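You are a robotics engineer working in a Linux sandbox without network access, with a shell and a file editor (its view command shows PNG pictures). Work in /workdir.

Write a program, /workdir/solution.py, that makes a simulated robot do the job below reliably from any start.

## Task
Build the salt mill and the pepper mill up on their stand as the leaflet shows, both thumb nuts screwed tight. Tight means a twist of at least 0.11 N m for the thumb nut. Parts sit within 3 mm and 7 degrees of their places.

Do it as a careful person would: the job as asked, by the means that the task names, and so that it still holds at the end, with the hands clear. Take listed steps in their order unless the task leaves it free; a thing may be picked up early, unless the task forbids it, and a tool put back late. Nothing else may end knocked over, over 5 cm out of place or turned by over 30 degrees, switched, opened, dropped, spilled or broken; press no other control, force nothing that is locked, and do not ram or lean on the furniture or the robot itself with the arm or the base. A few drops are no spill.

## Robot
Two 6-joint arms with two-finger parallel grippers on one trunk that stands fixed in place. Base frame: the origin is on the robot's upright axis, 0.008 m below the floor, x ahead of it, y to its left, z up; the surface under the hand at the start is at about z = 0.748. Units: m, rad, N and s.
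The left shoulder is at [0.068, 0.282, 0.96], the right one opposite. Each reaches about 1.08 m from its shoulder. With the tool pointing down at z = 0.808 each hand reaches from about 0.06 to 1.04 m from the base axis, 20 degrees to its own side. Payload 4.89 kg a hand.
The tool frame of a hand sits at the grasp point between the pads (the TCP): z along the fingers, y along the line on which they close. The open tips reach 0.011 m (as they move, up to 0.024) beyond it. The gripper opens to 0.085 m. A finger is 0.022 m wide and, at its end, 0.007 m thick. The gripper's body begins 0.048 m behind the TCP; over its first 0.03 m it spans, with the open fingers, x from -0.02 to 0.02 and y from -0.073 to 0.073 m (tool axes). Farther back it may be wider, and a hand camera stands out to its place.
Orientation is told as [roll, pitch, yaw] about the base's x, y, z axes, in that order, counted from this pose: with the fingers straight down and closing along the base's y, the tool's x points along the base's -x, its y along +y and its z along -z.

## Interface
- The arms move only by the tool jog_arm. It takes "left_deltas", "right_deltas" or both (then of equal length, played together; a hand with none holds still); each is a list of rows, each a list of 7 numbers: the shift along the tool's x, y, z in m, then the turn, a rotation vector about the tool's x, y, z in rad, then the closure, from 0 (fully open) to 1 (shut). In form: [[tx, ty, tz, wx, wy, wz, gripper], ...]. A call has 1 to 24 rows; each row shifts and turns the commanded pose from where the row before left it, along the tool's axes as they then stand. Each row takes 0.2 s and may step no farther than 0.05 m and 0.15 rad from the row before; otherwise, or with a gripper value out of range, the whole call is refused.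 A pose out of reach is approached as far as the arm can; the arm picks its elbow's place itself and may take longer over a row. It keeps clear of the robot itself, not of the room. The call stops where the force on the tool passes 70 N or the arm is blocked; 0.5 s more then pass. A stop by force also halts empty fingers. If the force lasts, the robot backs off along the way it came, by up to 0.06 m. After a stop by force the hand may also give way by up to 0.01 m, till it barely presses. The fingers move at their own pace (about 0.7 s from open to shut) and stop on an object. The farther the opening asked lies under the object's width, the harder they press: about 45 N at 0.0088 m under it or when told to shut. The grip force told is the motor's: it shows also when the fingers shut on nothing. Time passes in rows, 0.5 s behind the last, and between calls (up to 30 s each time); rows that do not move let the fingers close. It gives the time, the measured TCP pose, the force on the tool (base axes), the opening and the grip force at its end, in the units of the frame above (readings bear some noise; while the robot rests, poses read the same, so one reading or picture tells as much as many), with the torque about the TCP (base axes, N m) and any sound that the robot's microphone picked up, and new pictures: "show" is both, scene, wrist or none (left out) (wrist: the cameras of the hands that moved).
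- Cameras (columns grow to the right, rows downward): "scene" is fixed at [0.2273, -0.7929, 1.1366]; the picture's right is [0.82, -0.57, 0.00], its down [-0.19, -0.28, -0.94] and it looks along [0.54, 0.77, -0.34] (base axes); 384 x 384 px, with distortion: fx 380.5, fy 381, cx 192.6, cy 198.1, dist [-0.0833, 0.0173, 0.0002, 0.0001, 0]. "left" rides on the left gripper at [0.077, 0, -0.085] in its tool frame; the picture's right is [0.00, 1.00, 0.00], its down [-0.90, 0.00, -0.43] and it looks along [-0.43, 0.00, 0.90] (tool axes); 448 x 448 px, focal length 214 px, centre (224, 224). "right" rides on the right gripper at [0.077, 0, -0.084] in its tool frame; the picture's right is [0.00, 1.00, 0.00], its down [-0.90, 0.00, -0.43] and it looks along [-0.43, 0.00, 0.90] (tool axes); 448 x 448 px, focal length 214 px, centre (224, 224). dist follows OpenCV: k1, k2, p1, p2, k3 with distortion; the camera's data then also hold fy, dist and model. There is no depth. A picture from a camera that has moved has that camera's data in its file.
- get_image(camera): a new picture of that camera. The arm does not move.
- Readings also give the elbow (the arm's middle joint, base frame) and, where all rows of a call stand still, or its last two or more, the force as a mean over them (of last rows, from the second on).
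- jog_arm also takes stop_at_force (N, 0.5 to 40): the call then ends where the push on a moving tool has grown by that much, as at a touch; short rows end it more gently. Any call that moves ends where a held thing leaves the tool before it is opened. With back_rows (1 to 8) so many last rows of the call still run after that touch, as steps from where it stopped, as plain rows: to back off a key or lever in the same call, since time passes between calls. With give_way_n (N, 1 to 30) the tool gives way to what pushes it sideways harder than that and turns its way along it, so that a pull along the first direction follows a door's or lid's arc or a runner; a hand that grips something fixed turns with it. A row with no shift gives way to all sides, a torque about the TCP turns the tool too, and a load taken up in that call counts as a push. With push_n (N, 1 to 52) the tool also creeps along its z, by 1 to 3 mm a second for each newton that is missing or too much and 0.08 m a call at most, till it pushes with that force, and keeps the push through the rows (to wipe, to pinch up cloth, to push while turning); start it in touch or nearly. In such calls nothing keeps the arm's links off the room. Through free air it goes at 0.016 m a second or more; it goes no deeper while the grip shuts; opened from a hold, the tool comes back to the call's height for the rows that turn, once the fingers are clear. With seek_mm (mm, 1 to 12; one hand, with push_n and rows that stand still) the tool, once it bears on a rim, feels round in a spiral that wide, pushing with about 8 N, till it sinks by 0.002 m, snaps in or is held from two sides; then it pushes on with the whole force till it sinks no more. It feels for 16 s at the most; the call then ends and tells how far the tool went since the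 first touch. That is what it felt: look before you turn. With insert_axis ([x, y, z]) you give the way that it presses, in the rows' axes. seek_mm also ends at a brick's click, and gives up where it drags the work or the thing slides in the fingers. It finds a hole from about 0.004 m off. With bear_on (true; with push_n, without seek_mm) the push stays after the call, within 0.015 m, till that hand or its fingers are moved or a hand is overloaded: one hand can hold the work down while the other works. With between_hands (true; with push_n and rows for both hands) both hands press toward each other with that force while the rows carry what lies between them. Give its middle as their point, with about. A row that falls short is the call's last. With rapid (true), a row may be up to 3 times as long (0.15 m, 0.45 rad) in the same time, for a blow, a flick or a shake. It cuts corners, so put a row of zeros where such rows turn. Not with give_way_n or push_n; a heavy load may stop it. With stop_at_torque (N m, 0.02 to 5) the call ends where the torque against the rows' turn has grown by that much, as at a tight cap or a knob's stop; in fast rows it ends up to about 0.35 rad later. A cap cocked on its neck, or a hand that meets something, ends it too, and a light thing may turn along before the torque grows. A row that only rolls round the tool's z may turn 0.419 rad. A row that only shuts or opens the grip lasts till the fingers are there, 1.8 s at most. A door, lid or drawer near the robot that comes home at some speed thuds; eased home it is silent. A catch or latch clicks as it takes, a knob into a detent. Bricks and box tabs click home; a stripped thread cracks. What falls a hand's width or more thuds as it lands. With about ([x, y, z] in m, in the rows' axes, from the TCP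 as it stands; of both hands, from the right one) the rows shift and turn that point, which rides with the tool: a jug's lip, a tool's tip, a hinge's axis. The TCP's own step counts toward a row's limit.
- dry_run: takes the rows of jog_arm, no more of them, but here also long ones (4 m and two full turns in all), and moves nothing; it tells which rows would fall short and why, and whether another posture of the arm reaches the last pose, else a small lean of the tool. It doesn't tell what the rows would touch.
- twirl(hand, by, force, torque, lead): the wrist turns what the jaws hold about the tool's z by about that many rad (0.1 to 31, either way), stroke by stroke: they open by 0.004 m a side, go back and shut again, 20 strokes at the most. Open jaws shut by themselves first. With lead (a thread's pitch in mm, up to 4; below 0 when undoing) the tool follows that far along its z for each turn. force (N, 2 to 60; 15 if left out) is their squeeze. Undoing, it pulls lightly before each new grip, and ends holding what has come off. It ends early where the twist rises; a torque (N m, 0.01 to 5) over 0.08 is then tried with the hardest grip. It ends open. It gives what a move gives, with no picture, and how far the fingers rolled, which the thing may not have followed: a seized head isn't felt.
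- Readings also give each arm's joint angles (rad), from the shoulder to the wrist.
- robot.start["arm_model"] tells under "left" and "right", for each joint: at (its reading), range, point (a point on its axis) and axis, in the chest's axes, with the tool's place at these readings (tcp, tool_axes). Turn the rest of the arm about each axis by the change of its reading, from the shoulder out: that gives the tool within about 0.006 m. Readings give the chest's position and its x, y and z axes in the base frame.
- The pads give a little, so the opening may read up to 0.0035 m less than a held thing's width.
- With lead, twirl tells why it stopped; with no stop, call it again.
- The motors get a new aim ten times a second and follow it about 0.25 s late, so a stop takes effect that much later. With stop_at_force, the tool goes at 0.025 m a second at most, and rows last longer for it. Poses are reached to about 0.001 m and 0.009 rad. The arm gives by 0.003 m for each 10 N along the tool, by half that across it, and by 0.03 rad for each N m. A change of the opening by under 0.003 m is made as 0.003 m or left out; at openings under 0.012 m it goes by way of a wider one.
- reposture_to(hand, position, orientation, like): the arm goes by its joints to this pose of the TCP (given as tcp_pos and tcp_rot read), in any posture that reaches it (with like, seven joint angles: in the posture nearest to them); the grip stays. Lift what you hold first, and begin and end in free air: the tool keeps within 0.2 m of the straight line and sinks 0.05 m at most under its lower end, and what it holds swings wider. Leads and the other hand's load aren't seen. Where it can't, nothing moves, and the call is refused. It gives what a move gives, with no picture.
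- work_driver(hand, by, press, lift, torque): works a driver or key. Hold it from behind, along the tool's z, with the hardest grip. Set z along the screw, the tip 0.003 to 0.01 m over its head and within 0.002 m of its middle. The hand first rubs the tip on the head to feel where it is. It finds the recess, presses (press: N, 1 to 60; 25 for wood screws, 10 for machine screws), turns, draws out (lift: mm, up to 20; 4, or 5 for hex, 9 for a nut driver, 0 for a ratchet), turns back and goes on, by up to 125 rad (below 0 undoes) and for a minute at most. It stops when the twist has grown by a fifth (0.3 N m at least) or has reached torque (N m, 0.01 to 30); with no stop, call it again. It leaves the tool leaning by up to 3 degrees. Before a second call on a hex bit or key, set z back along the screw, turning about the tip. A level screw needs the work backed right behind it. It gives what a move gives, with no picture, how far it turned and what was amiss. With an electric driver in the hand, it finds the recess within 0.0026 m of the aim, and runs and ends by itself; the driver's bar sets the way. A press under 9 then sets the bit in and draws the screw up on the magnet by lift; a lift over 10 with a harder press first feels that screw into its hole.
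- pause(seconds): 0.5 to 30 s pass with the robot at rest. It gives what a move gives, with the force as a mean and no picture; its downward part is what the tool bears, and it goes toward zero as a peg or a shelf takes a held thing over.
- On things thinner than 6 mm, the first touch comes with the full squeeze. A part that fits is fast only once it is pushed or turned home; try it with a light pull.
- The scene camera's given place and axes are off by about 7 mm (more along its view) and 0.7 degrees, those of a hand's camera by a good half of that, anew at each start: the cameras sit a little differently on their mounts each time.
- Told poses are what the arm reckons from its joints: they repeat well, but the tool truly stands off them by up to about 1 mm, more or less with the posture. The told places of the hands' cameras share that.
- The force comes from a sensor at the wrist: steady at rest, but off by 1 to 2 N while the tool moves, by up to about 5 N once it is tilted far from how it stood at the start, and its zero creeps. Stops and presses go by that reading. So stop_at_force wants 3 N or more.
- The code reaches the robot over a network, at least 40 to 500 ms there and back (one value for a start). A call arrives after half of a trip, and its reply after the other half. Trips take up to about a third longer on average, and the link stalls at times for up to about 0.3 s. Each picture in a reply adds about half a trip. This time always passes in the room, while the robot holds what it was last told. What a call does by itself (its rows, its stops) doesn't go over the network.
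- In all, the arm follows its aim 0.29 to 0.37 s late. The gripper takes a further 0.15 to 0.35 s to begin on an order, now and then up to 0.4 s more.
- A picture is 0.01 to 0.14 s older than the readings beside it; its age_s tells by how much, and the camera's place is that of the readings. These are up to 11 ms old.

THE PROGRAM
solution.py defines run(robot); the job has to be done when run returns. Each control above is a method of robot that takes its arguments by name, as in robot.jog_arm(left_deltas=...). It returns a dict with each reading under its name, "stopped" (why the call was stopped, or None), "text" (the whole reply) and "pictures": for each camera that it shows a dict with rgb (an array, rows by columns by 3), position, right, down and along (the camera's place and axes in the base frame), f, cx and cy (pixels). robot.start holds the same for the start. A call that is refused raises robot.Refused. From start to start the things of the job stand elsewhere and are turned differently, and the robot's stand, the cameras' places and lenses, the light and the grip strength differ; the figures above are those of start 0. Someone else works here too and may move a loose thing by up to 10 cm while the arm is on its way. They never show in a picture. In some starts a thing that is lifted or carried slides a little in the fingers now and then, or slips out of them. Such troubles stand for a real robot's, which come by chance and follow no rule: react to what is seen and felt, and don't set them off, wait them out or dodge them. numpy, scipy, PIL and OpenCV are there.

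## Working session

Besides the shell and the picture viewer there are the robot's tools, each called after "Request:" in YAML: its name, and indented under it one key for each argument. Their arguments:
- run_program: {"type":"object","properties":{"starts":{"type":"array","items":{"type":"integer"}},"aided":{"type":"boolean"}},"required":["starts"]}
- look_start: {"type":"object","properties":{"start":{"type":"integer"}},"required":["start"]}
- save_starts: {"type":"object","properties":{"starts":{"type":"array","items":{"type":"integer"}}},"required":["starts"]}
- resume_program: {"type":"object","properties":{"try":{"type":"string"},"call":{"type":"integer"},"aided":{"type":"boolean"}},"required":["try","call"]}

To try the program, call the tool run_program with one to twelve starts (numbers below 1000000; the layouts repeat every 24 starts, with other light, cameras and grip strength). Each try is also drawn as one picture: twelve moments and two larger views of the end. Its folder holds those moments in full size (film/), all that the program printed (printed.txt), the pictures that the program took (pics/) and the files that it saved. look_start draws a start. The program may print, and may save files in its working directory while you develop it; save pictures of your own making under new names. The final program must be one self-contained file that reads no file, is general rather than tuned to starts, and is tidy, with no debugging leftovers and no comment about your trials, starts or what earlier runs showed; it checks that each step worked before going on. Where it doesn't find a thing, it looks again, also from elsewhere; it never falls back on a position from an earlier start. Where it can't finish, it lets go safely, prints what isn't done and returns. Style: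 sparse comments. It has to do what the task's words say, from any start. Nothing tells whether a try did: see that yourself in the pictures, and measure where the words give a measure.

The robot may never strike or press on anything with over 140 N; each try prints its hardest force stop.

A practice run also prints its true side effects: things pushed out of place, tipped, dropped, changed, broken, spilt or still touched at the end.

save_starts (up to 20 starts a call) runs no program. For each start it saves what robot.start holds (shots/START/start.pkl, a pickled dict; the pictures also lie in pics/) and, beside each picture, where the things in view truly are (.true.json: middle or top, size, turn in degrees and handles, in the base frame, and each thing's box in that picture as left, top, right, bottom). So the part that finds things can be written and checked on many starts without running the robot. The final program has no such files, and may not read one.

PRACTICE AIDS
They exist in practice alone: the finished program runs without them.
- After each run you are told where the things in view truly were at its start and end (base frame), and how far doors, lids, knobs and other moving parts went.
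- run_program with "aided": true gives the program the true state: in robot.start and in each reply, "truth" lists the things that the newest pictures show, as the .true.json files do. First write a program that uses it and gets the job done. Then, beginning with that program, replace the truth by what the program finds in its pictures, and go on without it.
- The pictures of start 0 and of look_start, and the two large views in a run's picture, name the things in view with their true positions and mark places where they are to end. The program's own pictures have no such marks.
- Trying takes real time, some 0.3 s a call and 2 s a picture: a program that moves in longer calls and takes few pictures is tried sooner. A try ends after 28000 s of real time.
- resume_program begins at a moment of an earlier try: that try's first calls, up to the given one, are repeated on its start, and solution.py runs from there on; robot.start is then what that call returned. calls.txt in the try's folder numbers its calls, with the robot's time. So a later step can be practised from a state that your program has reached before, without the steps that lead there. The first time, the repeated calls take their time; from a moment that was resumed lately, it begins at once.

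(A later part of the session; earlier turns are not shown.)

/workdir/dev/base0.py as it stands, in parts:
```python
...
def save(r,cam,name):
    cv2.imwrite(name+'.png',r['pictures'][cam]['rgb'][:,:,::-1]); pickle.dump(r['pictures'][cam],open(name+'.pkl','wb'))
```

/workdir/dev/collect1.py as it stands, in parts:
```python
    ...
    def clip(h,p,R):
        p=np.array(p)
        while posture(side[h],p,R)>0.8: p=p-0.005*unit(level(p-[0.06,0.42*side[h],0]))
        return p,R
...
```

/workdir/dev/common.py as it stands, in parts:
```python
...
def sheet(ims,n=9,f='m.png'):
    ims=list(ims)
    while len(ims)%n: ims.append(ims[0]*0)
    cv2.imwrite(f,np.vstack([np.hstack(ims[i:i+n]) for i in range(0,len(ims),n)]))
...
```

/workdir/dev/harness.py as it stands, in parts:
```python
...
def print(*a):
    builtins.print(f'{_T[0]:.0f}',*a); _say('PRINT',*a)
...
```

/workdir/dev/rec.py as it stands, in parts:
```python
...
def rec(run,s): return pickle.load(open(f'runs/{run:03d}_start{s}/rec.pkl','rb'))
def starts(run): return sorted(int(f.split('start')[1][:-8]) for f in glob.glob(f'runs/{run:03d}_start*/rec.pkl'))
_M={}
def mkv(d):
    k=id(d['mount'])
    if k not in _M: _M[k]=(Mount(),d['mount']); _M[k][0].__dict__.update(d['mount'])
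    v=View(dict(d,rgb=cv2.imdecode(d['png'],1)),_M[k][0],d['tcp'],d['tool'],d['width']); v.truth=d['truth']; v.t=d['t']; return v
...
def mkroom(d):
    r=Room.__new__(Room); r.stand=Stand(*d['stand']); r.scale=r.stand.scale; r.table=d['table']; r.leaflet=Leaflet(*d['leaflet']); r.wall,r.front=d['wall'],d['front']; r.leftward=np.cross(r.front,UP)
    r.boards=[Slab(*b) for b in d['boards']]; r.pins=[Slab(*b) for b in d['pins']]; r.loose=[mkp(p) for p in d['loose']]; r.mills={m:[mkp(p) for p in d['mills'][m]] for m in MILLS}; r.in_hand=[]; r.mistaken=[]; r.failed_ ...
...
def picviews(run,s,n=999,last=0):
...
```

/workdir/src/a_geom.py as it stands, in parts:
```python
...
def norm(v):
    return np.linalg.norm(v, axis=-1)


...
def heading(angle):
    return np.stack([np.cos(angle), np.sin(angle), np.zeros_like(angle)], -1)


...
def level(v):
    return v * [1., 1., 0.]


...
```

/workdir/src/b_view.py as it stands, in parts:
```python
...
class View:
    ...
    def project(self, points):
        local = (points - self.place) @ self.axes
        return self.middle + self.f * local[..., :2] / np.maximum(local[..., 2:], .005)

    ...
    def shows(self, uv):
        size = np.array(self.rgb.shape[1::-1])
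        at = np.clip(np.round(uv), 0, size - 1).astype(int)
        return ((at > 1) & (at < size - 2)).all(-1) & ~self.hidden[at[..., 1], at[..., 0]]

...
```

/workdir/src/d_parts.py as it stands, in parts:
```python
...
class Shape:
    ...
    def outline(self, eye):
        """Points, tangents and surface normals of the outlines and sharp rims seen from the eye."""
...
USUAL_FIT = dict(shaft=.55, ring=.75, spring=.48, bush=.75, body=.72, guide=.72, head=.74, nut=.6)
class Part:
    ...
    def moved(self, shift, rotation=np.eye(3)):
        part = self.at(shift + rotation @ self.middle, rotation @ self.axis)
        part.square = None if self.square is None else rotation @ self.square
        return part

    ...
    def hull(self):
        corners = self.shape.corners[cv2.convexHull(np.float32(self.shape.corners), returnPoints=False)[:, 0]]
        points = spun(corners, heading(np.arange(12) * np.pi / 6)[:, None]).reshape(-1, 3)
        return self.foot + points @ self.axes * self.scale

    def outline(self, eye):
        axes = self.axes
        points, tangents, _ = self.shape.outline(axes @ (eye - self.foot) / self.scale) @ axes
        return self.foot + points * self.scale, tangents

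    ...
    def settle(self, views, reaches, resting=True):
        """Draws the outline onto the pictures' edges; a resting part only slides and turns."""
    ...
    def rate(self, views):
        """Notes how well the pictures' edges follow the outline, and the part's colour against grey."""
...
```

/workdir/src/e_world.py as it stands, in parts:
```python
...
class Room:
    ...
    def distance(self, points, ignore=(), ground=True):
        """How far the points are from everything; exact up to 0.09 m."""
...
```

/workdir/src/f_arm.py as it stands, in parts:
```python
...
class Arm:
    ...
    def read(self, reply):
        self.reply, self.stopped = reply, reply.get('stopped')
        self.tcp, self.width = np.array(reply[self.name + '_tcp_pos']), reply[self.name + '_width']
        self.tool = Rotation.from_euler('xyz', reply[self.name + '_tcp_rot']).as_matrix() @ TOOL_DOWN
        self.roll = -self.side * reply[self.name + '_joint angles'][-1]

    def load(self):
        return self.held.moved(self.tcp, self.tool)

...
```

View /workdir/runs/029_start140/film.png

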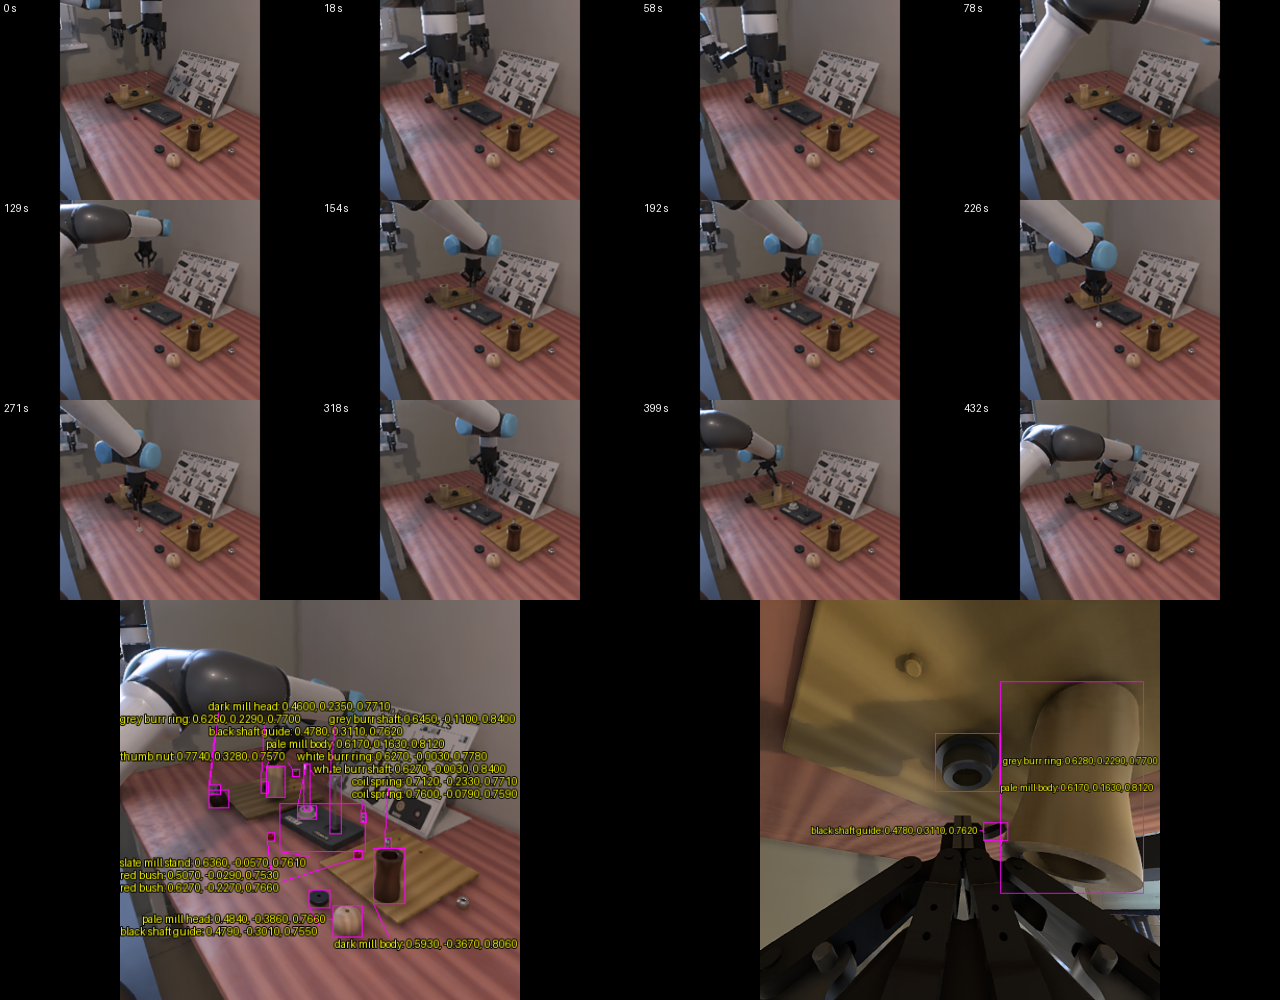

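```bash
cd /workdir && sed -n 205,252p runs/028_start140/calls.txt | tr '\n' ';' && ls runs/028_start140/pics | grep png | tr '\n' ' ' | head -c 1500; cat dev/p140.py
```

```text
205 352.9 s jog_arm;206 354.2 s jog_arm;207 356.3 s jog_arm;208 356.4 s get_image;209 359.1 s jog_arm;210 359.2 s get_image;211 362.7 s jog_arm;212 362.8 s get_image;213 366.6 s jog_arm;214 367.7 s jog_arm;215 368.8 s jog_arm;216 368.9 s get_image;217 371.3 s jog_arm;218 372.4 s jog_arm;219 373.5 s jog_arm;220 375.9 s jog_arm;221 377.4 s jog_arm;222 379.3 s jog_arm;223 380.8 s jog_arm;224 381.7 s jog_arm;225 383.7 s jog_arm;226 383.8 s get_image;227 388.6 s jog_arm;228 388.7 s get_image;229 391.8 s jog_arm;230 392.1 s get_image;231 395.3 s jog_arm;232 395.5 s get_image;233 398.9 s jog_arm;234 399.0 s get_image;235 404.9 s jog_arm;236 406.8 s jog_arm;237 406.9 s get_image;238 409.4 s jog_arm;239 409.6 s get_image;240 412.4 s jog_arm;241 412.5 s get_image;242 416.0 s jog_arm;243 416.1 s get_image;244 421.9 s jog_arm;245 423.8 s jog_arm;246 423.9 s get_image;247 426.5 s jog_arm;248 426.6 s get_image;249 428.7 s jog_arm;250 429.9 s jog_arm;251 431.7 s jog_arm;252 432.7 s jog_arm;000_left.png 000_right.png 000_scene.png 007_left.png 009_left.png 012_left.png 014_left.png 016_left.png 019_left.png 021_left.png 025_right.png 027_right.png 029_right.png 032_right.png 034_right.png 036_right.png 039_right.png 043_left.png 045_left.png 048_left.png 052_right.png 054_right.png 057_right.png 059_right.png 063_right.png 066_right.png 068_right.png 071_right.png 077_right.png 163_right.png 166_right.png 168_right.png 170_right.png 173_right.png 176_right.png 178_right.png 180_right.png 182_right.png 188_right.png 195_right.png 197_right.png 199_right.png 201_right.png 207_right.png 215_right.png 217_right.png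 219_right.png 222_right.png 228_right.png 239_right.png 241_right.png 243_right.png 247_right.png 258_right.png 260_right.png 262_right.png 264_right.png 267_right.png 270_right.png 272_right.png 274_right.png 276_right.png 280_right.png 282_right.png 288_right.png 290_right.png 294_right.png 296_right.png 302_right.png 304_right.png 308_right.png 310_right.png 316_right.png 318_right.png 322_right.png 324_right.png 330_right.png 338_right.png 340_right.png 342_right.png 344_right.png 349_right.png 358_right.png 360_right.png 365_right.png 374_right.png 382_right.png 384_right.png 387_right.png 394_right.png 401_right.png 403_right.png 405_right.png 407_right.png 413_right.png 420_right.png 422_right.png 424_right.png 426_right.png 428_right.png 430_right.png 433_right.png 435_right.png 437_right.png 439_right.png 447_right.png 455_right.png 457_right.pngexec(open('dev/rec.py').read())
V=picviews(28,140); G=[l.split() for l in open('runs/028_start140/calls.txt') if 'get_image' in l]; print(len(V),len(G))
ims=[]
for v,g in zip(V,G):
    if int(g[0]) in (241,243,246,248,254,259,261,274,287,285,267,272):
        print(g[0],g[1],v.tcp*1e3,v.tool[:,2],v.tool[:,1])
        im=cv2.resize(np.ascontiguousarray(v.rgb[130:370,104:344,::-1]),(300,300)); cv2.putText(im,g[0],(3,14),0,.5,(0,255,255)); ims.append(im)
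sheet(ims,4)
```

```bash
cd /workdir && cat > dev/p140b.py <<'EOF'
exec(open('dev/rec.py').read())
V=picviews(28,140); G=[l.split() for l in open('runs/028_start140/calls.txt') if 'get_image' in l]
ims=[]
for v,g in zip(V,G):
    if 205<int(g[0])<250:
        print(g[0],g[1],v.tcp*1e3,v.tool[:,2],v.tool[:,1])
        im=cv2.resize(np.ascontiguousarray(v.rgb[:,:,::-1]),(260,260)); cv2.putText(im,g[0],(3,14),0,.5,(0,255,255)); ims.append(im)
sheet(ims,5)
EOF
export OMP_NUM_THREADS=1; python3 dev/p140b.py; cat dev/rec.py
```

```text
208 356.4 [624.66   4.68 957.46] [ 0.14 -0.56 -0.82] [ 0.97  0.25 -0.  ]
210 359.2 [633.61 226.38 849.3 ] [ 0.37 -0.1  -0.92] [0.26 0.97 0.  ]
212 362.8 [629.79 235.65 849.24] [ 0.1   0.38 -0.92] [-0.97  0.26  0.  ]
216 368.9 [633.38 224.59 826.14] [-0.4   0.41 -0.82] [-0.71 -0.7  -0.  ]
226 383.8 [630.23 147.42 962.59] [ 0.  0. -1.] [-0.71 -0.71 -0.  ]
228 388.7 [586.19 153.83 956.18] [ 0.24 -0.06 -0.97] [ 0.26  0.97 -0.  ]
230 392.1 [570.47  65.98 940.4 ] [ 0.24  0.41 -0.88] [-0.86  0.5  -0.  ]
232 395.5 [630.03 236.8  848.81] [ 0.1   0.38 -0.92] [-0.96  0.26  0.01]
234 399.0 [635.91 227.28 849.71] [ 0.38 -0.1  -0.92] [0.26 0.97 0.  ]
237 406.9 [605.05 229.06 846.19] [-0.2  -0.   -0.98] [ 0. -1.  0.]
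239 409.6 [648.2  210.31 866.11] [-0.4   0.4  -0.83] [-0.71 -0.7   0.  ]
241 412.5 [630.28 236.45 849.17] [ 0.1   0.38 -0.92] [-0.97  0.26 -0.  ]
243 416.1 [634.76 226.08 849.2 ] [ 0.38 -0.11 -0.92] [ 0.26  0.96 -0.01]
246 423.9 [605.04 230.33 846.43] [-0.2   0.01 -0.98] [-0.01 -1.   -0.01]
248 426.6 [648.36 210.5  865.6 ] [-0.4   0.4  -0.83] [-0.71 -0.71  0.  ]
import sys,time,os,glob,pickle; sys.path.insert(0,'dev')
exec(''.join(open(f).read() for f in sorted(glob.glob('src/*.py'))))
np.set_printoptions(suppress=True,precision=2,linewidth=170)
_c=open('dev/common.py').read(); exec(_c[_c.index('def kind_of'):_c.index('def setup')]+_c[_c.index('def crop'):_c.index('class TRoom')])
def rec(run,s): return pickle.load(open(f'runs/{run:03d}_start{s}/rec.pkl','rb'))
def starts(run): return sorted(int(f.split('start')[1][:-8]) for f in glob.glob(f'runs/{run:03d}_start*/rec.pkl'))
_M={}
def mkv(d):
    k=id(d['mount'])
    if k not in _M: _M[k]=(Mount(),d['mount']); _M[k][0].__dict__.update(d['mount'])
    v=View(dict(d,rgb=cv2.imdecode(d['png'],1)),_M[k][0],d['tcp'],d['tool'],d['width']); v.truth=d['truth']; v.t=d['t']; return v
def mkp(t):
    p=Part(*t[:4]); p.rating,p.tint,p.square=t[4:7]; return p
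def mkroom(d):
    r=Room.__new__(Room); r.stand=Stand(*d['stand']); r.scale=r.stand.scale; r.table=d['table']; r.leaflet=Leaflet(*d['leaflet']); r.wall,r.front=d['wall'],d['front']; r.leftward=np.cross(r.front,UP)
    r.boards=[Slab(*b) for b in d['boards']]; r.pins=[Slab(*b) for b in d['pins']]; r.loose=[mkp(p) for p in d['loose']]; r.mills={m:[mkp(p) for p in d['mills'][m]] for m in MILLS}; r.in_hand=[]; r.mistaken=[]; r.failed_grasps=[]; return r
def truths(views,kind):
    T={}
    for v in views:
        for t in v.truth or []:
            if kind_of(t['name'])==kind and 'stand' not in t['name']: T[tuple(np.round(np.array(t['centre'])/.004))]=t
    return list(T.values())
def planim(V,z,step=.002):
    P=Plan(V,z,step); tot=0;n=1e-3
    for v,im,seen in P.layers(): tot=tot+im*seen[...,None]; n=n+seen[...,None]
    return P,np.uint8(tot/n)[:,:,::-1].copy()
def drawslab(P,im,b,c=(0,255,0)):
    q=b.to_base([(x*b.half[0],y*b.half[1],0) for x,y in((-1,-1),(1,-1),(1,1),(-1,1))]); cv2.polylines(im,[np.int32(np.round((q-P.origin)[:,:2]/P.step))],1,c)
def picviews(run,s,n=999,last=0):
    import json; M={h:Mount() for h in HANDS}; V=[]
    for f in sorted(glob.glob(f'runs/{run:03d}_start{s}/pics/*t.png'),key=lambda f:int(os.path.basename(f).split('_')[0]))[-last:]:
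        d=json.load(open(f[:-3]+'json')); h='left' if 'left' in f else 'right'
        if "/000_" in f or len(V)>=n: continue
        ax=np.array([d[k] for k in('right','down','along')]).T; tool=turn(turn_vector(ax@np.array([[0,1,0],[-.902,0,-.431],[-.431,0,.902]])))
        V.append(View(dict(d,rgb=cv2.imread(f)[:,:,::-1].copy()),M[h],np.array(d['position'])-tool@LENS,tool,.0853)); V[-1].hand_name=h
    return V
```

View /workdir/m.png

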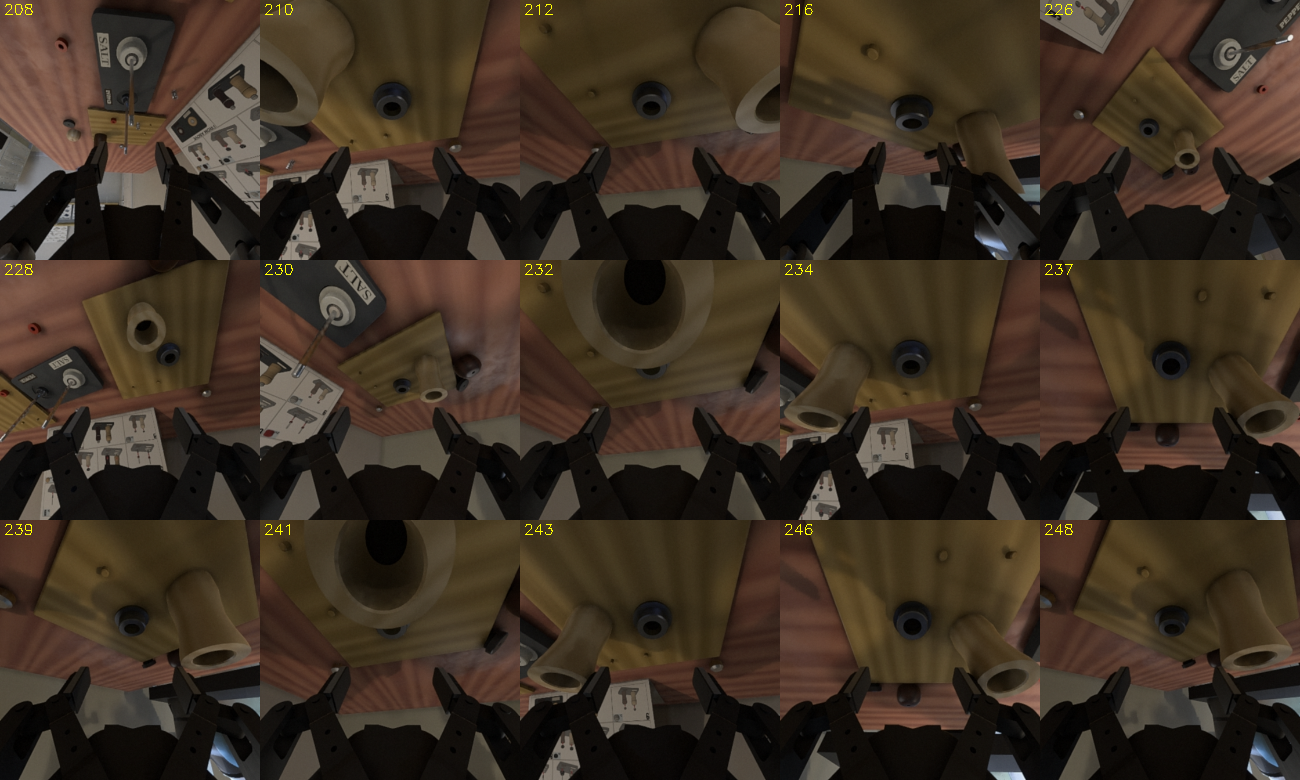

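```bash
cd /workdir && cat src/d_parts.py
```

```text
# ---------------------------------------------------------------- parts

class Shape:
    """A turned part. Its profile gives radius and height in mm, up the outside and down the bore.

    Tilts are in degrees: those at which it rests on level ground, and those at which it needs a prop.
    Its weight and its colour lie in its bulk, which reaches so many mm up from its foot.
    """

    def __init__(self, profile, tilts, propped=(), bulk=200):
        corners = np.array(profile, float) * MM
        self.radius, self.height = corners.max(0)
        self.corners, self.spacing = corners, np.sqrt(self.radius * .3 * MM)
        sides = np.roll(corners, -1, 0) - corners
        self.normals = unit(sides[:, ::-1] * [1, -1])
        self.solid = np.zeros((600, 120), np.uint8)
        cv2.fillPoly(self.solid, [np.round(corners * 4e3 + [0, 1]).astype(np.int32)], 1)
        rims = [(i, a) for i, (r, _) in enumerate(corners)
                for a in np.linspace(0, 2 * np.pi, round(np.sqrt(r * self.radius) * 7 / self.spacing), False)]
        self.rim_of, self.rim_way = np.array([i for i, _ in rims]), heading(np.array([a for _, a in rims]))
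        self.sharp = dot(self.normals, np.roll(self.normals, 1, 0))[self.rim_of] < .825
        counts = np.maximum(np.round(norm(sides) / self.spacing), 1).astype(int)
        self.side_of = np.repeat(np.arange(len(sides)), counts)
        self.dots, self.runs = dashes(list(zip(corners, corners + sides)), self.spacing)
        self.bulk = min(bulk * MM, self.height)
        span = np.hypot(self.radius, self.height / 2)
        self.tilts = np.radians(tilts)
        self.poses = np.array([heading(a) * np.sin(t) + UP * np.cos(t) for t in np.radians(tilts + propped) for a in
                               np.linspace(0, 2 * np.pi, max(1, round(np.sin(t) * (6 + 600 * span))), False)])
        self.sketches = None

    def rest_height(self, axis):
        """How high the middle lies over the ground."""
        up, (r, z) = axis[..., 2:], self.corners[self.corners[:, 1] <= self.bulk].T
        return (r * np.sqrt(abs(1 - up ** 2)) - (z - self.height / 2) * up).max(-1)

    def sketch(self, way, poses):
        """A few outline points and tangents about the middle, for each axis, as seen from this way."""
        if self.sketches is None:
            middle, self.sketches = UP * self.height / 2, []
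            for angle in np.linspace(.01, np.pi - .01, 46):
                points, tangents, _ = self.outline(middle + .3 * np.array([np.sin(angle), 0, np.cos(angle)]))
                few = spread_out((points - middle) @ turn([0, angle, 0])[:, :2], 32)
                self.sketches.append([points[few] - middle, tangents[few]])
            self.sketches = np.array(self.sketches)
        aside = unit(np.cross(poses, way))
        axes = np.stack([np.cross(aside, poses), aside, poses], 1)
        index = np.round(np.arccos(np.clip(poses @ way, -1, 1)) / np.pi * 45).astype(int)
        return self.sketches[index].swapaxes(0, 1) @ axes

    def in_sight(self, points, eye):
        steps = np.geomspace(2.5 * MM, np.hypot(self.height, 2 * self.radius), 24)[:, None, None]
        path = points + steps * unit(eye - points)
        r, z = np.round(norm(path[..., :2]) * 4e3).astype(int), np.round(path[..., 2] * 4e3).astype(int)
        return ~self.solid[np.clip(z + 1, 0, 599), np.minimum(r, 119)].any(0)

    def outline(self, eye):
        """Points, tangents and surface normals of the outlines and sharp rims seen from the eye."""
        rim = spun(self.corners[self.rim_of], self.rim_way)
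        flanks = [spun(self.normals[self.rim_of - k], self.rim_way) for k in (0, 1)]
        a, b = (dot(flank, eye - rim) > 0 for flank in flanks)
        found = [np.array([rim, np.cross(UP, self.rim_way), unit(sum(flanks))])[:, (a != b) | (a & self.sharp)]]
        normals = self.normals[self.side_of]
        graze = dot(normals, self.dots - [0, eye[2]]) / (normals[:, 0] * norm(eye[:2]) + 1e-12)
        for side in (-1, 1):
            way = heading(np.arctan2(eye[1], eye[0]) + side * np.arccos(np.clip(graze, -1, 1)))
            found.append(np.array([spun(v, way) for v in (self.dots, self.runs, normals)])[:, abs(graze) < 1])
        found = np.hstack(found)
        return found[:, self.in_sight(found[0] + .5 * MM * found[2], eye)]

    def skin(self, eye):
        """Points that show the part's colour to the eye."""
        way = heading(np.arctan2(eye[1], eye[0]) + np.arange(10) * np.pi / 5)[:, None]
        normals = self.normals[self.side_of]
        points, normals = (spun(v[(self.dots[:, 1] <= self.bulk) & (normals[:, 0] > -.1)], way) for v in (self.dots, normals))
        facing = dot(normals, unit(eye - points))
        keep = facing >= min(.4, facing.max())
        seen = self.in_sight(points[keep], eye)
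        return points[keep][seen | ~seen.any()]


def spread_out(points, count):
    chosen, gap = [], norm(points - points.mean(0)) + 1
    for _ in range(count):
        chosen.append(gap.argmax())
        gap = np.minimum(gap, norm(points - points[chosen[-1]]))
    return chosen


def spun(profile, way):
    return profile[..., :1] * way + profile[..., 1:] * UP


SHAPES = {
    'shaft': Shape([(4.5, 0), (12.2, 0), (12.2, 8), (6.7, 18.6), (2.8, 18.6), (2.8, 133), (0, 133), (0, 8), (4.5, 8)],
                   (0, 94), (76, 83, 89, 98, 102), 18),
    'ring': Shape([(13.5, 0), (23.2, 0), (23.2, 3.6), (17.9, 3.6), (17.9, 19), (10, 19)], (0, 108, 180), (25,)),
    'spring': Shape([(3.8, 0), (5.4, 0), (5.4, 21), (3.8, 21)], (0, 90)),
    'bush': Shape([(3.3, 0), (8.3, 0), (8.3, 10.5), (3.3, 10.5)], (0, 90)),
    'body': Shape([(18.5, 0), (23.3, 0), (23.3, 20), (21.5, 34), (19.6, 50), (20.4, 64), (23.1, 84), (14, 84),
                   (14, 17), (18.5, 17)], (0, 90, 180), (70, 80, 100, 110)),
    'guide': Shape([(3.3, 0), (13, 0), (13, 5.5), (17.8, 5.5), (17.8, 14), (3.3, 14)], (0, 90, 180), (20, 42)),
    'head': Shape([(18.5, 0), (22.5, 0), (23.7, 7), (23.7, 18), (22.2, 24), (19, 29), (13, 33), (3.3, 33),
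                   (3.3, 9), (18.5, 9)], (0, 90, 121, 180), (16, 26, 38)),
    'nut': Shape([(3.8, 0), (8.7, 0), (10.8, 3), (10.8, 13.2), (7.5, 17.5), (0, 17.5), (0, 14), (3, 14)],
                 (0, 90, 130, 180)),
}


# Tints against the stand's slate; where there are two, the salt mill's comes first.
TINTS = {'shaft': [(.6, .15, .07), (-.3, .23, .11)], 'ring': [(1, .09, .04), (-.1, .07, .04)],
         'spring': [(.36, .13, .07)], 'bush': [(-.05, 1.15, .88)], 'body': [(.45, .5, .19), (-.42, .72, .37)],
         'guide': [(-.43, .04, .02)], 'head': [(.8, .43, .15), (-.38, .45, .29)], 'nut': [(.58, .07, .04)]}
USUAL_FIT = dict(shaft=.55, ring=.75, spring=.48, bush=.75, body=.72, guide=.72, head=.74, nut=.6)


class Part:
    """A part's pose: its middle, its axis from bottom to top and, if known, a side of a shaft's square socket."""

    def __init__(self, kind, middle, axis, scale):
        self.kind, self.shape, self.scale = kind, SHAPES[kind], scale
        self.middle, self.axis = np.array(middle, float), unit(axis)
        self.radius, self.height = self.shape.radius * scale, self.shape.height * scale
        self.square, self.tint, self.rating, self.misses = None, np.zeros(3), 0., 0

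    @property
    def foot(self):
        return self.middle - self.axis * self.height / 2

    @property
    def spot(self):
        return self.foot + self.axis * self.shape.bulk * self.scale / 2

    @property
    def axes(self):
        return np.array([*across(self.axis), self.axis])

    @property
    def upright(self):
        return self.axis[2] > .9999

    @property
    def needs_prop(self):
        return abs(np.arctan2(norm(self.axis[:2]), self.axis[2]) - self.shape.tilts).min() > .03

    def at(self, middle, axis):
        part = copy.copy(self)
        part.middle, part.axis = np.array(middle), unit(axis)
        return part

    def moved(self, shift, rotation=np.eye(3)):
        part = self.at(shift + rotation @ self.middle, rotation @ self.axis)
        part.square = None if self.square is None else rotation @ self.square
        return part

    def distance(self, points):
        along = (points - self.middle) @ self.axis
        radial = np.sqrt(abs(dot(points - self.middle, points - self.middle) - along ** 2)) - self.radius
        along = abs(along) - self.height / 2
        return np.hypot(np.maximum(radial, 0), np.maximum(along, 0)) + np.minimum(np.maximum(radial, along), 0)

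    def hull(self):
        corners = self.shape.corners[cv2.convexHull(np.float32(self.shape.corners), returnPoints=False)[:, 0]]
        points = spun(corners, heading(np.arange(12) * np.pi / 6)[:, None]).reshape(-1, 3)
        return self.foot + points @ self.axes * self.scale

    def outline(self, eye):
        axes = self.axes
        points, tangents, _ = self.shape.outline(axes @ (eye - self.foot) / self.scale) @ axes
        return self.foot + points * self.scale, tangents

    def skin(self, eye):
        axes = self.axes
        points = self.foot + self.shape.skin(axes @ (eye - self.foot) / self.scale) @ axes * self.scale
        return points[points[:, 2] >= np.median(points[:, 2]) - 1e-6] if self.kind == 'nut' else points

    def settle(self, views, reaches, resting=True):
        """Draws the outline onto the pictures' edges; a resting part only slides and turns."""
        for reach in reaches:
            found, (level_way, rising_way) = [], across(self.axis)
            for view in views:
                points, tangents = self.outline(view.place)
                slope, offset, trust = view.match(points, tangents, reach, .6)
                twist = np.cross(points - self.middle, slope)
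                found.append(np.c_[slope, twist @ level_way, twist @ rising_way, offset, trust])
            found = np.vstack(found)
            stiffness = np.array([200, 200, 200, 3, 3.])
            if resting:
                stiffness[2:4 + (abs(self.axis[2]) > .999)] = 1e6
            step = robust_step(found[:, :5], found[:, 5], found[:, 6], stiffness, 0, reach / 2.5)
            self.middle += step[:3]
            self.axis = turn(step[3] * level_way + step[4] * rising_way) @ self.axis
        return self

    def rate(self, views):
        """Notes how well the pictures' edges follow the outline, and the part's colour against grey."""
        outlines = [self.outline(view.place) for view in views]
        fit, seen = np.hstack([view.agreement(*outline) for view, outline in zip(views, outlines)])
        bulk = (np.vstack([points for points, _ in outlines]) - self.foot) @ self.axis < self.shape.bulk * self.scale + 1e-6
        self.fit = min((fit * seen)[some].sum() / max(seen[some].sum(), .5 * some.sum(), 1) + bonus
                       for some, bonus in ((bulk | True, 0), (bulk, .1)))
        tints = []
        for view in views:
            uv = view.project(self.skin(view.place))
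            if view.shows(uv).any():
                tints.append(np.median(view.tint(uv)[view.shows(uv)], 0) - view.mount.grey)
        self.tint = np.median(tints, 0) if tints else np.zeros(3)
        usual = np.array(TINTS[self.kind])
        oddness = norm((self.tint - usual) / ([.3, .05, .03] + usual * [0, .3, .2])).min()
        self.rating = self.fit / USUAL_FIT[self.kind] - .12 * max(oddness - 2, 0) - .05 * (self.axis[2] < .9999)
        if self.kind == 'nut':
            self.rating += self.sheen([view for view in views if norm(view.place - self.middle) < .23])
        if self.kind == 'spring':
            self.rating += np.mean([self.glitter(view) for view in views]) + .15 * (abs(self.axis[2]) < .01)
        return self

    def glitter(self, view):
        """A spring's coils blur its outline, but make it stand out as a patch full of edges."""
        way = unit(view.place - self.middle)
        ways, rim = heading(YAWS)[:, :2] @ across(way), self.radius + 5 * norm(view.place - self.middle) / view.f
        halo = self.middle + ways * rim + np.sign(ways @ self.axis)[:, None] * self.axis * self.height * .4
        inside, outside = (norm(sample(view.grain(), view.project(p))).mean() for p in (self.skin(view.place), halo))
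        return .6 * (inside - outside - .3)

    def sheen(self, views):
        """A nut mirrors the table, but its cap looks plain and its knurl, if lit, streaked along the axis."""
        ways, marks, streaks = heading(YAWS) @ self.axes, [], []
        cap = self.foot + self.axis * self.height + ways * self.radius * np.array([.15, .3, .4])[:, None, None]
        knurl = self.middle + ways * self.radius + self.axis * self.height * np.array([-.2, -.05, .1])[:, None, None]
        for view in views:
            eye = unit(view.place - self.middle)
            lit = (ways @ eye > .5) & (2 * (ways @ eye) * ways[:, 2] > eye[2] + .2)
            if eye @ self.axis > .45:
                marks.append(norm(sample(view.grain(), view.project(cap))).mean() - .15)
            if lit.any():
                streaks.append(view.agreement(knurl[:, lit], self.axis)[0].mean() - .3)
        return .7 * (np.mean(streaks or [0]) - max(np.mean(marks or [0]), 0)) + .12 * bool(streaks)


def best_views(views, point, count):
    return sorted((v for v in views if v.shows(v.project(point))), key=lambda v: norm(v.place - point))[:count]


def likeness(kind, views, poses, middles, offsets, scale, step):
    """Edge agreement for each pose (an axis and a middle) when shifted by each of the offsets."""
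    total = 0
    for view in views:
        way = view.place - middles.mean(0)
        points, tangents = SHAPES[kind].sketch(unit(way), poses)
        points = middles[:, None] + points * scale
        wanted = np.float32(doubled(view.trace(points, tangents)[1])).reshape(len(poses), -1, 1)
        x, y, z = (np.float32((points - view.place) @ a)[:, None] + np.float32(offsets @ a)[:, None]
                   for a in view.axes.T)
        u, v = ((float(view.f) * w / z + float(m)).reshape(len(poses), -1) for w, m in zip((x, y), view.middle))
        seen = cv2.remap(view.grain(min(round(.5 * step * view.f / norm(way)), 3)), u, v, cv2.INTER_NEAREST)
        total = total + (seen.reshape(len(poses), len(offsets), -1) @ wanted)[..., 0] / points.shape[1]
    return total / len(views)


def lattice(span, step, dimensions):
    ticks = np.arange(step / 2 - span, span, step)
    return np.array(np.meshgrid(*[ticks] * dimensions)).reshape(dimensions, -1).T


def resting_guesses(kind, views, spot, room, span, step):
    """For each pose in which a part can rest, its best score and middle near the spot."""
    shape, grounds = SHAPES[kind], room.ground(spot[:2] + lattice(span, step, 2))
    offsets = grounds - grounds.mean(0)
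    overhang = level(shape.poses) * (shape.height - shape.bulk) / 2
    middles = grounds.mean(0) + (UP * shape.rest_height(shape.poses)[:, None] + overhang) * room.scale
    scores = likeness(kind, views, shape.poses, middles, offsets, room.scale, step)
    return scores.max(1), middles + offsets[scores.argmax(1)]


def leaning_guess(part, views):
    """The best pose near this one for a part that leans on something."""
    step = min(1.5 * MM, part.radius / 5)
    pitch = 2.4 * step / np.hypot(part.radius, part.height / 2)
    turns = lattice(6 * pitch, pitch, 2)
    poses = turn(turns[norm(turns) < 6 * pitch] @ across(part.axis)) @ part.axis
    offsets = lattice(3.5 * step, step, 3) * [1, 1, 2]
    scores = likeness(part.kind, views, poses, part.middle[None], offsets, part.scale, step)
    i, k = np.unravel_index(scores.argmax(), scores.shape)
    return Part(part.kind, part.middle + offsets[k], poses[i], part.scale)


def examine(kind, views, spot, room, span=.02):
    """The pose of a part of this kind near the spot that best explains the pictures."""
    poses = SHAPES[kind].poses
    scores, middles = resting_guesses(kind, views, spot, room, span, min(.003, SHAPES[kind].radius / 4))
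    found, tilts = [], np.round(poses[:, 2], 3)
    for tilt in np.unique(tilts):
        order = [i for i in np.argsort(-scores) if tilts[i] == tilt]
        opposite = [i for i in order if level(poses[i]) @ poses[order[0]] < -.01]
        found += [Part(kind, middles[i], poses[i], room.scale).settle(views, (4, 3, 2)).rate(views)
                  for i in (order if kind == 'nut' and span > .015 else order[:1] + opposite[:1])
                  if scores[i] > .6 * scores.max() or i == 0]
    for part in found:
        part.rating -= .3 * (part.needs_prop and not room.props(part)) + .2 * room.sunk(part) + room.doubt(part)
    best = max(found, key=lambda part: part.rating)
    if kind == 'shaft' and best.upright or not room.props(best):
        return best
    leaning = leaning_guess(best, views).settle(views, (3, 2, 2), False).rate(views)
    leans_easily = kind in ('guide', 'head') or kind in ('shaft', 'body') and abs(best.axis[2]) < .5
    leaning.rating -= room.doubt(leaning) + (.03 if leans_easily else .12)
    return leaning if leaning.rating > best.rating and leaning.axis[2] < .995 else best
```

```bash
cd /workdir && cat src/b_view.py | sed -n 1,175p; cat dev/ed.py; cat dev/mock2.py
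```

```text
# ---------------------------------------------------------------- gripper

FULL_OPEN = .0853
LENS = np.array([.077, 0., -.085])


def tip_reach(width):
    """How far the finger tips stand beyond the TCP at this opening."""
    return np.sqrt(.0571 ** 2 - (width / 2 - .0049) ** 2) - .0325


def gripper_blocks(width):
    """Corner points of the convex blocks that make up the gripper, in tool axes."""
    h, tip = width / 2 / MM, tip_reach(width) / MM
    bend = .59 - np.arcsin((h - 4.9) / 57.1)
    knee = (30.6 + 33 * np.cos(bend), -83 + 33 * np.sin(bend))
    inner, outer = (h + 8, tip - 44), (h + 25, tip - 50)

    def bar(*ends):
        return [(y + 6.5 * np.cos(a), z + 6.5 * np.sin(a))
                for y, z in ends for a in np.arange(8) * np.pi / 4]

    shapes = [(11, [(y, z) for y in (h, h + 7) for z in (tip - 2, tip - 38)]),
              (8, [(y, z) for y in (h + 7, h + 14) for z in (tip - 7, tip - 45)]),
              (19, bar((12.7, -77), inner)), (9, bar(inner, outer)), (14, bar(outer, knee)),
              (15, [(0, -49), (18, -49), (32, -62), (42, -84), (0, -84)])]
    return [np.array([(x, side * y, z) for x in (-half, half) for y, z in shape]) * MM
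            for half, shape in shapes for side in (-1, 1)]


# ---------------------------------------------------------------- pictures

def sample(image, uv):
    flat = np.asarray(uv, np.float32).reshape(-1, uv.shape[-2], 2)
    out = cv2.remap(image, flat, None, cv2.INTER_LINEAR, borderMode=cv2.BORDER_REPLICATE)
    return out.reshape(uv.shape[:-1] + image.shape[2:])


def blur(image, sigma):
    return cv2.GaussianBlur(image, (0, 0), sigma)


def stress_hue(change, colour):
    """Weighs a change of hue more than one of shade."""
    along = colour / (norm(colour)[..., None] + 1e-3)
    return 2.5 * change - 1.5 * dot(change, along)[..., None] * along


def slopes(image):
    """Colour gradients along columns and rows, in units of a barely clear edge."""
    floor = 3.5 + .035 * norm(image)[..., None]
    return [stress_hue(d, image) / floor for d in np.gradient(image, axis=(1, 0))]


def grain_of(dx, dy):
    """Edge direction per pixel as a doubled angle; its length nears 1 on clear edges."""
    xx, yy = dot(dx, dx), dot(dy, dy)
    return np.stack([xx - yy, 2 * dot(dx, dy)], -1) / (xx + yy + 1)[..., None]


def tint_of(colour):
    """Log brightness, warmth (red over blue) and redness (red over green)."""
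    c = np.log(colour + 6)
    return np.stack([c.mean(-1), c[..., 0] - c[..., 2], c[..., 0] - c[..., 1]], -1)


class Mount:
    """How a hand camera truly sits against its told place, in its own axes."""

    def __init__(self):
        self.shift, self.twist, self.grey = np.zeros(3), np.zeros(3), np.zeros(3)


class View:
    """A hand camera's picture with the pose of the hand that took it."""

    def __init__(self, picture, mount, tcp, tool, width):
        self.rgb, self.mount = np.asarray(picture['rgb']), mount
        self.tcp, self.tool, self.width = tcp, tool, width
        self.f, self.middle = picture['f'], np.array([picture['cx'], picture['cy']]) - .5
        self.told_place = np.array(picture['position'], float)
        self.told_axes = turn(turn_vector(np.array([picture[k] for k in ('right', 'down', 'along')]).T))
        self.image = blur(self.rgb.astype(np.float32), .6)
        self.update()

    def update(self):
        self.place = self.told_place + self.told_axes @ self.mount.shift
        self.axes = self.told_axes @ turn(self.mount.twist)
        self.hand = self.cover([self.tcp + b @ self.tool.T for b in gripper_blocks(self.width)], 2)
        self.hidden, self.grains = self.hand, {}

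    def project(self, points):
        local = (points - self.place) @ self.axes
        return self.middle + self.f * local[..., :2] / np.maximum(local[..., 2:], .005)

    def ray(self, uv):
        flat = (np.asarray(uv, float) - self.middle) / self.f
        return unit(np.concatenate([flat, np.ones_like(flat[..., :1])], -1) @ self.axes.T)

    def cover(self, blocks, margin=0):
        mask = np.zeros(self.rgb.shape[:2], np.uint8)
        for block in blocks:
            hull = cv2.convexHull(np.round(self.project(block) * 4).astype(np.int32))
            cv2.fillConvexPoly(mask, hull, 1, shift=2)
        return cv2.dilate(mask, np.ones((2 * margin + 1,) * 2, np.uint8)) > 0

    def shows(self, uv):
        size = np.array(self.rgb.shape[1::-1])
        at = np.clip(np.round(uv), 0, size - 1).astype(int)
        return ((at > 1) & (at < size - 2)).all(-1) & ~self.hidden[at[..., 1], at[..., 0]]

    def tint(self, uv):
        return tint_of(sample(self.image, uv))

    def grain(self, sigma=0):
        if sigma not in self.grains:
            if sigma:
                self.grains[sigma] = blur(self.grain(), sigma) * np.float32(np.hypot(1, sigma / 1.5))
            else:
                self.grains[0] = grain_of(*slopes(blur(self.image, .5))) * ~self.hidden[..., None]
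        return self.grains[sigma]

    def trace(self, points, tangents):
        uv = self.project(points)
        along = unit(self.project(points + tangents * 1e-4) - uv)
        return uv, np.stack([along[..., 1], -along[..., 0]], -1)

    def agreement(self, points, tangents, sigma=0):
        """How well the picture's edges run along these, and which of them are in sight."""
        uv, normal = self.trace(points, tangents)
        return dot(sample(self.grain(sigma), uv), doubled(normal)), self.shows(uv)

    def match(self, points, tangents, reach, spread=1.):
        """Nearest clear edges: pixels per metre of each point, offset in pixels, trust."""
        uv, normal = self.trace(points, tangents)
        steps = np.arange(-reach - 1.5, reach + 1.51, .5)
        line = uv[:, None] + steps[:, None] * normal[:, None]
        aside = spread * normal[:, None, ::-1] * [1, -1]
        strip = sum(sample(self.image, line + k * aside) for k in (-1.5, -.5, .5, 1.5)) / 4
        edge = norm(stress_hue(strip[:, 2:] - strip[:, :-2], strip[:, 1:-1]))
        edge /= 3.5 + .035 * norm(strip.mean(1))[:, None]
        before, here, after = edge[:, :-2], edge[:, 1:-1], edge[:, 2:]
        merit = here * (here >= before) * (here > after) / (here + 3)
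        best = np.argmax(merit * np.exp(-(steps[2:-2] / reach) ** 2), 1)
        at = np.arange(len(uv)), best
        a, b, c = before[at], here[at], after[at]
        offset = steps[2:-2][best] + np.clip(.25 * (c - a) / np.maximum(2 * b - a - c, 1e-6), -.5, .5)
        trust = (merit[at] > 0) * b * b / (b * b + 1) * self.shows(uv + offset[:, None] * normal)
        depth = np.maximum((points - self.place) @ self.axes[:, 2], .005)
        slope = np.c_[self.f * normal, -dot(normal, uv - self.middle)] @ self.axes.T
        return slope / depth[:, None], offset, trust * self.shows(uv)


def doubled(normal):
    x, y = normal[..., 0], normal[..., 1]
    return np.stack([x * x - y * y, 2 * x * y], -1)


def robust_step(rows, offsets, trust, stiffness, strain, tolerance):
    """Least squares that shrugs off outliers; each unknown is also drawn back by its strain."""
    step, prior = np.zeros(rows.shape[1]), np.square(stiffness)
    for widen in (4, 2, 1, 1):
        weight = trust / (1 + ((offsets - rows @ step) / (widen * tolerance)) ** 2) ** 2
        weighted = rows.T * weight
        step = np.linalg.solve(weighted @ rows + np.diag(prior), weighted @ offsets - prior * strain)
    return step


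def dashes(lines, spacing):
    """Points and tangents along straight lines."""
    points, tangents = [], []
    for a, b in np.array(lines, float):
        n = max(1, round(norm(b - a) / spacing))
        points += [a + (b - a) * (i + .5) / n for i in range(n)]
        tangents += [unit(b - a)] * n
def sub(f,a,b,n=1):
    import glob
    f=glob.glob(f'/workdir/src/{f}_*.py')[0] if len(f)==1 else f
    s=open(f).read(); assert a in s,('missing',a[:60]); open(f,'w').write(s.replace(a,b) if n==0 else s.replace(a,b,n))
def span(f,a,z,b):
    import glob
    f=glob.glob(f'/workdir/src/{f}_*.py')[0] if len(f)==1 else f
    s=open(f).read(); i=s.index(a); j=s.index(z,i+1) if z else len(s); open(f,'w').write(s[:i]+b+s[j:])
# planner-only replay on surveyed rooms of real runs: mock2.py run:start[:kind:tilt] ...
src=open('dev/mock.py').read(); exec(open('dev/rec.py').read()); exec(src[src.index('class Mock'):src.index('for s in map(int')])
start={k:v for k,v in pickle.load(open('shots/0/start.pkl','rb')).items() if k!='pictures'}
for a in sys.argv[1:]:
    a=a.split(':'); f=f'data/room{a[0]}_{a[1]}.pk'
    if not os.path.exists(f):
        R=rec(int(a[0]),int(a[1])); d=[r for r in R if r[0]=='fit'][0][4]; V=[mkv(x) for x in [r for r in R if r[0]=='candidates'][0][2]]
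        n=Room(V,mkroom(d).stand); d['wall'],d['front']=n.wall,n.front; pickle.dump(d,open(f,'wb')); del R,V
    room=mkroom(pickle.load(open(f,'rb'))); job=Job(Mock(start)); job.room=room; out=[]; t0=time.time(); rng=np.random.default_rng(int(a[1]))
    for p in room.loose:
        p.rating=1
        if len(a)>2 and p.kind==a[2]:
            t=np.radians(float(a[3])); p.axis=heading(rng.uniform(0,6.3))*np.sin(t)+UP*np.cos(t); p.square=None
            S=free_spots(room,job.arms,[p]); p.middle=S[rng.integers(len(S))]+UP*p.shape.rest_height(p.axis)*p.scale
    align_to_fingers=lambda v:0; T=room.tiles(room.stand.top,.53,.04); n=len(job.scan(T[abs((T-room.stand.top)@room.front)<.3],job.first_look(0)))
    examine=fake; Part.rate=lambda p,v:p; Job.feel_square=lambda j,arm,*x:setattr(arm.held,'square',np.array([0,1.,0])); Job.seek=lambda *x:False
    try: job.build()
    except Trouble as e: print('FAIL',e)
    print(':'.join(a),n,round(job.robot.t),round(time.time()-t0),f'side{(room.wall-room.stand.top)@room.leftward:.2f}',' '.join(o for o in out if o[3].isdigit()),flush=True)
```

```bash
cd /workdir && cat > dev/nb.py <<'EOF'
exec(open('dev/rec.py').read())
rows=[]; ims=[]
for run in map(int,sys.argv[1:]):
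  for s in starts(run):
    R=rec(run,s); seen=set()
    for r in R:
        if r[0]!='examine': continue
        room=mkroom(r[4])
        for d in r[2]:
            if id(d) in seen: continue
            seen.add(id(d)); v=mkv(d)
            for p in room.loose:
                if p.kind not in('body','head') or norm(level(p.spot-r[3]))<.02: continue
                dist=norm(p.middle-v.place)
                if dist>.45: continue
                vis=v.shows(v.project(p.hull())).mean()
                if vis<.3: continue
                line=np.linspace(p.middle,v.place,24); clear=room.distance(line,[p],False).min()
                q=p.moved(0).rate([v]); f0=q.fit/USUAL_FIT[p.kind]; r0=q.rating
                q=p.moved(0).settle([v],(3,)).rate([v]); f1=q.fit/USUAL_FIT[p.kind]
                g=p.moved(heading(np.random.uniform(0,6.3))*np.random.uniform(.02,.1)); gv=v.shows(v.project(g.hull())).mean(); g.rate([v])
                rows.append((run,s,v.t,p.kind=='body',dist,vis,clear,f0,f1,r0,p.rating,p.axis[2],gv,g.fit/USUAL_FIT[p.kind]))
                if f0<.3 and vis>.6 and clear>0 and dist<.3 and len(ims)<24:
                    im=np.ascontiguousarray(v.rgb[:,:,::-1]).copy()
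                    for u in v.project(p.outline(v.place)[0]): cv2.circle(im,tuple(np.int32(np.round(u.clip(-9,999)))),1,(0,255,0),-1)
                    im=cv2.resize(im,(220,220),interpolation=cv2.INTER_AREA); cv2.putText(im,f'{s} {v.t:.0f} {f0:.2f}',(3,14),0,.5,(0,255,255)); ims.append(im)
    del R; _M.clear()
rows=np.array(rows,float); np.save('data/nb.npy',rows); print(len(rows))
if ims: sheet(ims,6)
EOF
export OMP_NUM_THREADS=1; time python3 dev/nb.py 27 24; python3 - <<'EOF'
import numpy as np
np.set_printoptions(suppress=True,precision=2,linewidth=170)
R=np.load('/workdir/data/nb.npy')
for body in (1,0):
  for lo,hi in ((0,.15),(.15,.22),(.22,.3),(.3,.45)):
    for v0,v1 in ((.3,.6),(.6,1.1)):
        m=(R[:,3]==body)&(R[:,4]>lo)&(R[:,4]<hi)&(R[:,5]>=v0)&(R[:,5]<v1)&(R[:,6]>0)
        g=(R[:,3]==body)&(R[:,4]>lo)&(R[:,4]<hi)&(R[:,12]>=v0)&(R[:,12]<v1)
        if m.any() and g.any(): print(body,lo,hi,v0,m.sum(),np.percentile(R[m,7],[0,1,3,10,50]),np.percentile(R[m,8],[0,1,3,10,50]),'moved',np.percentile(R[g,13],[50,80,95]))
EOF
```

```text
749
1 0 0.15 0.3 14 [0.2  0.21 0.22 0.26 0.47] [0.3  0.31 0.34 0.4  0.48] moved [-0.    0.02  0.03]
1 0 0.15 0.6 14 [0.37 0.39 0.42 0.52 0.67] [0.54 0.57 0.61 0.73 0.81] moved [0.02 0.07 0.1 ]
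1 0.15 0.22 0.3 6 [0.28 0.28 0.28 0.29 0.51] [0.29 0.3  0.31 0.36 0.52] moved [0.03 0.09 0.12]
1 0.15 0.22 0.6 41 [0.49 0.51 0.55 0.64 0.92] [0.56 0.59 0.66 0.79 0.97] moved [-0.    0.1   0.14]
1 0.22 0.3 0.3 17 [0.29 0.29 0.31 0.34 0.62] [0.3  0.31 0.33 0.37 0.62] moved [-0.    0.01  0.03]
1 0.22 0.3 0.6 64 [0.22 0.28 0.45 0.56 0.83] [0.43 0.48 0.55 0.64 0.94] moved [0.   0.04 0.13]
1 0.3 0.45 0.3 21 [0.27 0.27 0.27 0.29 0.63] [0.29 0.29 0.3  0.3  0.63] moved [-0.04  0.    0.11]
1 0.3 0.45 0.6 124 [0.33 0.41 0.49 0.59 0.82] [0.35 0.48 0.53 0.64 0.87] moved [0.   0.11 0.26]
0 0 0.15 0.3 2 [0.63 0.63 0.64 0.67 0.84] [0.66 0.67 0.68 0.71 0.88] moved [-0. -0. -0.]
0 0 0.15 0.6 35 [0.03 0.23 0.61 0.73 0.89] [0.04 0.32 0.88 0.91 0.96] moved [0.01 0.05 0.09]
0 0.15 0.22 0.3 15 [0.36 0.37 0.4  0.47 0.63] [0.45 0.46 0.47 0.55 0.77] moved [-0.01  0.01  0.14]
0 0.15 0.22 0.6 74 [-0.07 -0.07  0.46  0.71  0.95] [-0.06 -0.05  0.58  0.81  1.03] moved [0.01 0.07 0.16]
0 0.22 0.3 0.3 19 [0.2  0.23 0.29 0.39 0.67] [0.21 0.26 0.34 0.53 0.71] moved [-0.02  0.06  0.16]
0 0.22 0.3 0.6 113 [-0.13 -0.02  0.38  0.66  0.93] [-0.06  0.05  0.54  0.75  1.01] moved [0.02 0.08 0.15]
0 0.3 0.45 0.3 16 [-0.12 -0.04  0.12  0.44  0.66] [-0.11 -0.02  0.15  0.49  0.71] moved [-0.01  0.02  0.13]
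0 0.3 0.45 0.6 152 [-0.1  -0.1   0.25  0.62  0.87] [-0.11 -0.1   0.28  0.7   0.92] moved [0.01 0.1  0.18]
real	0m28.315s
user	0m24.452s
sys	0m2.008s
```

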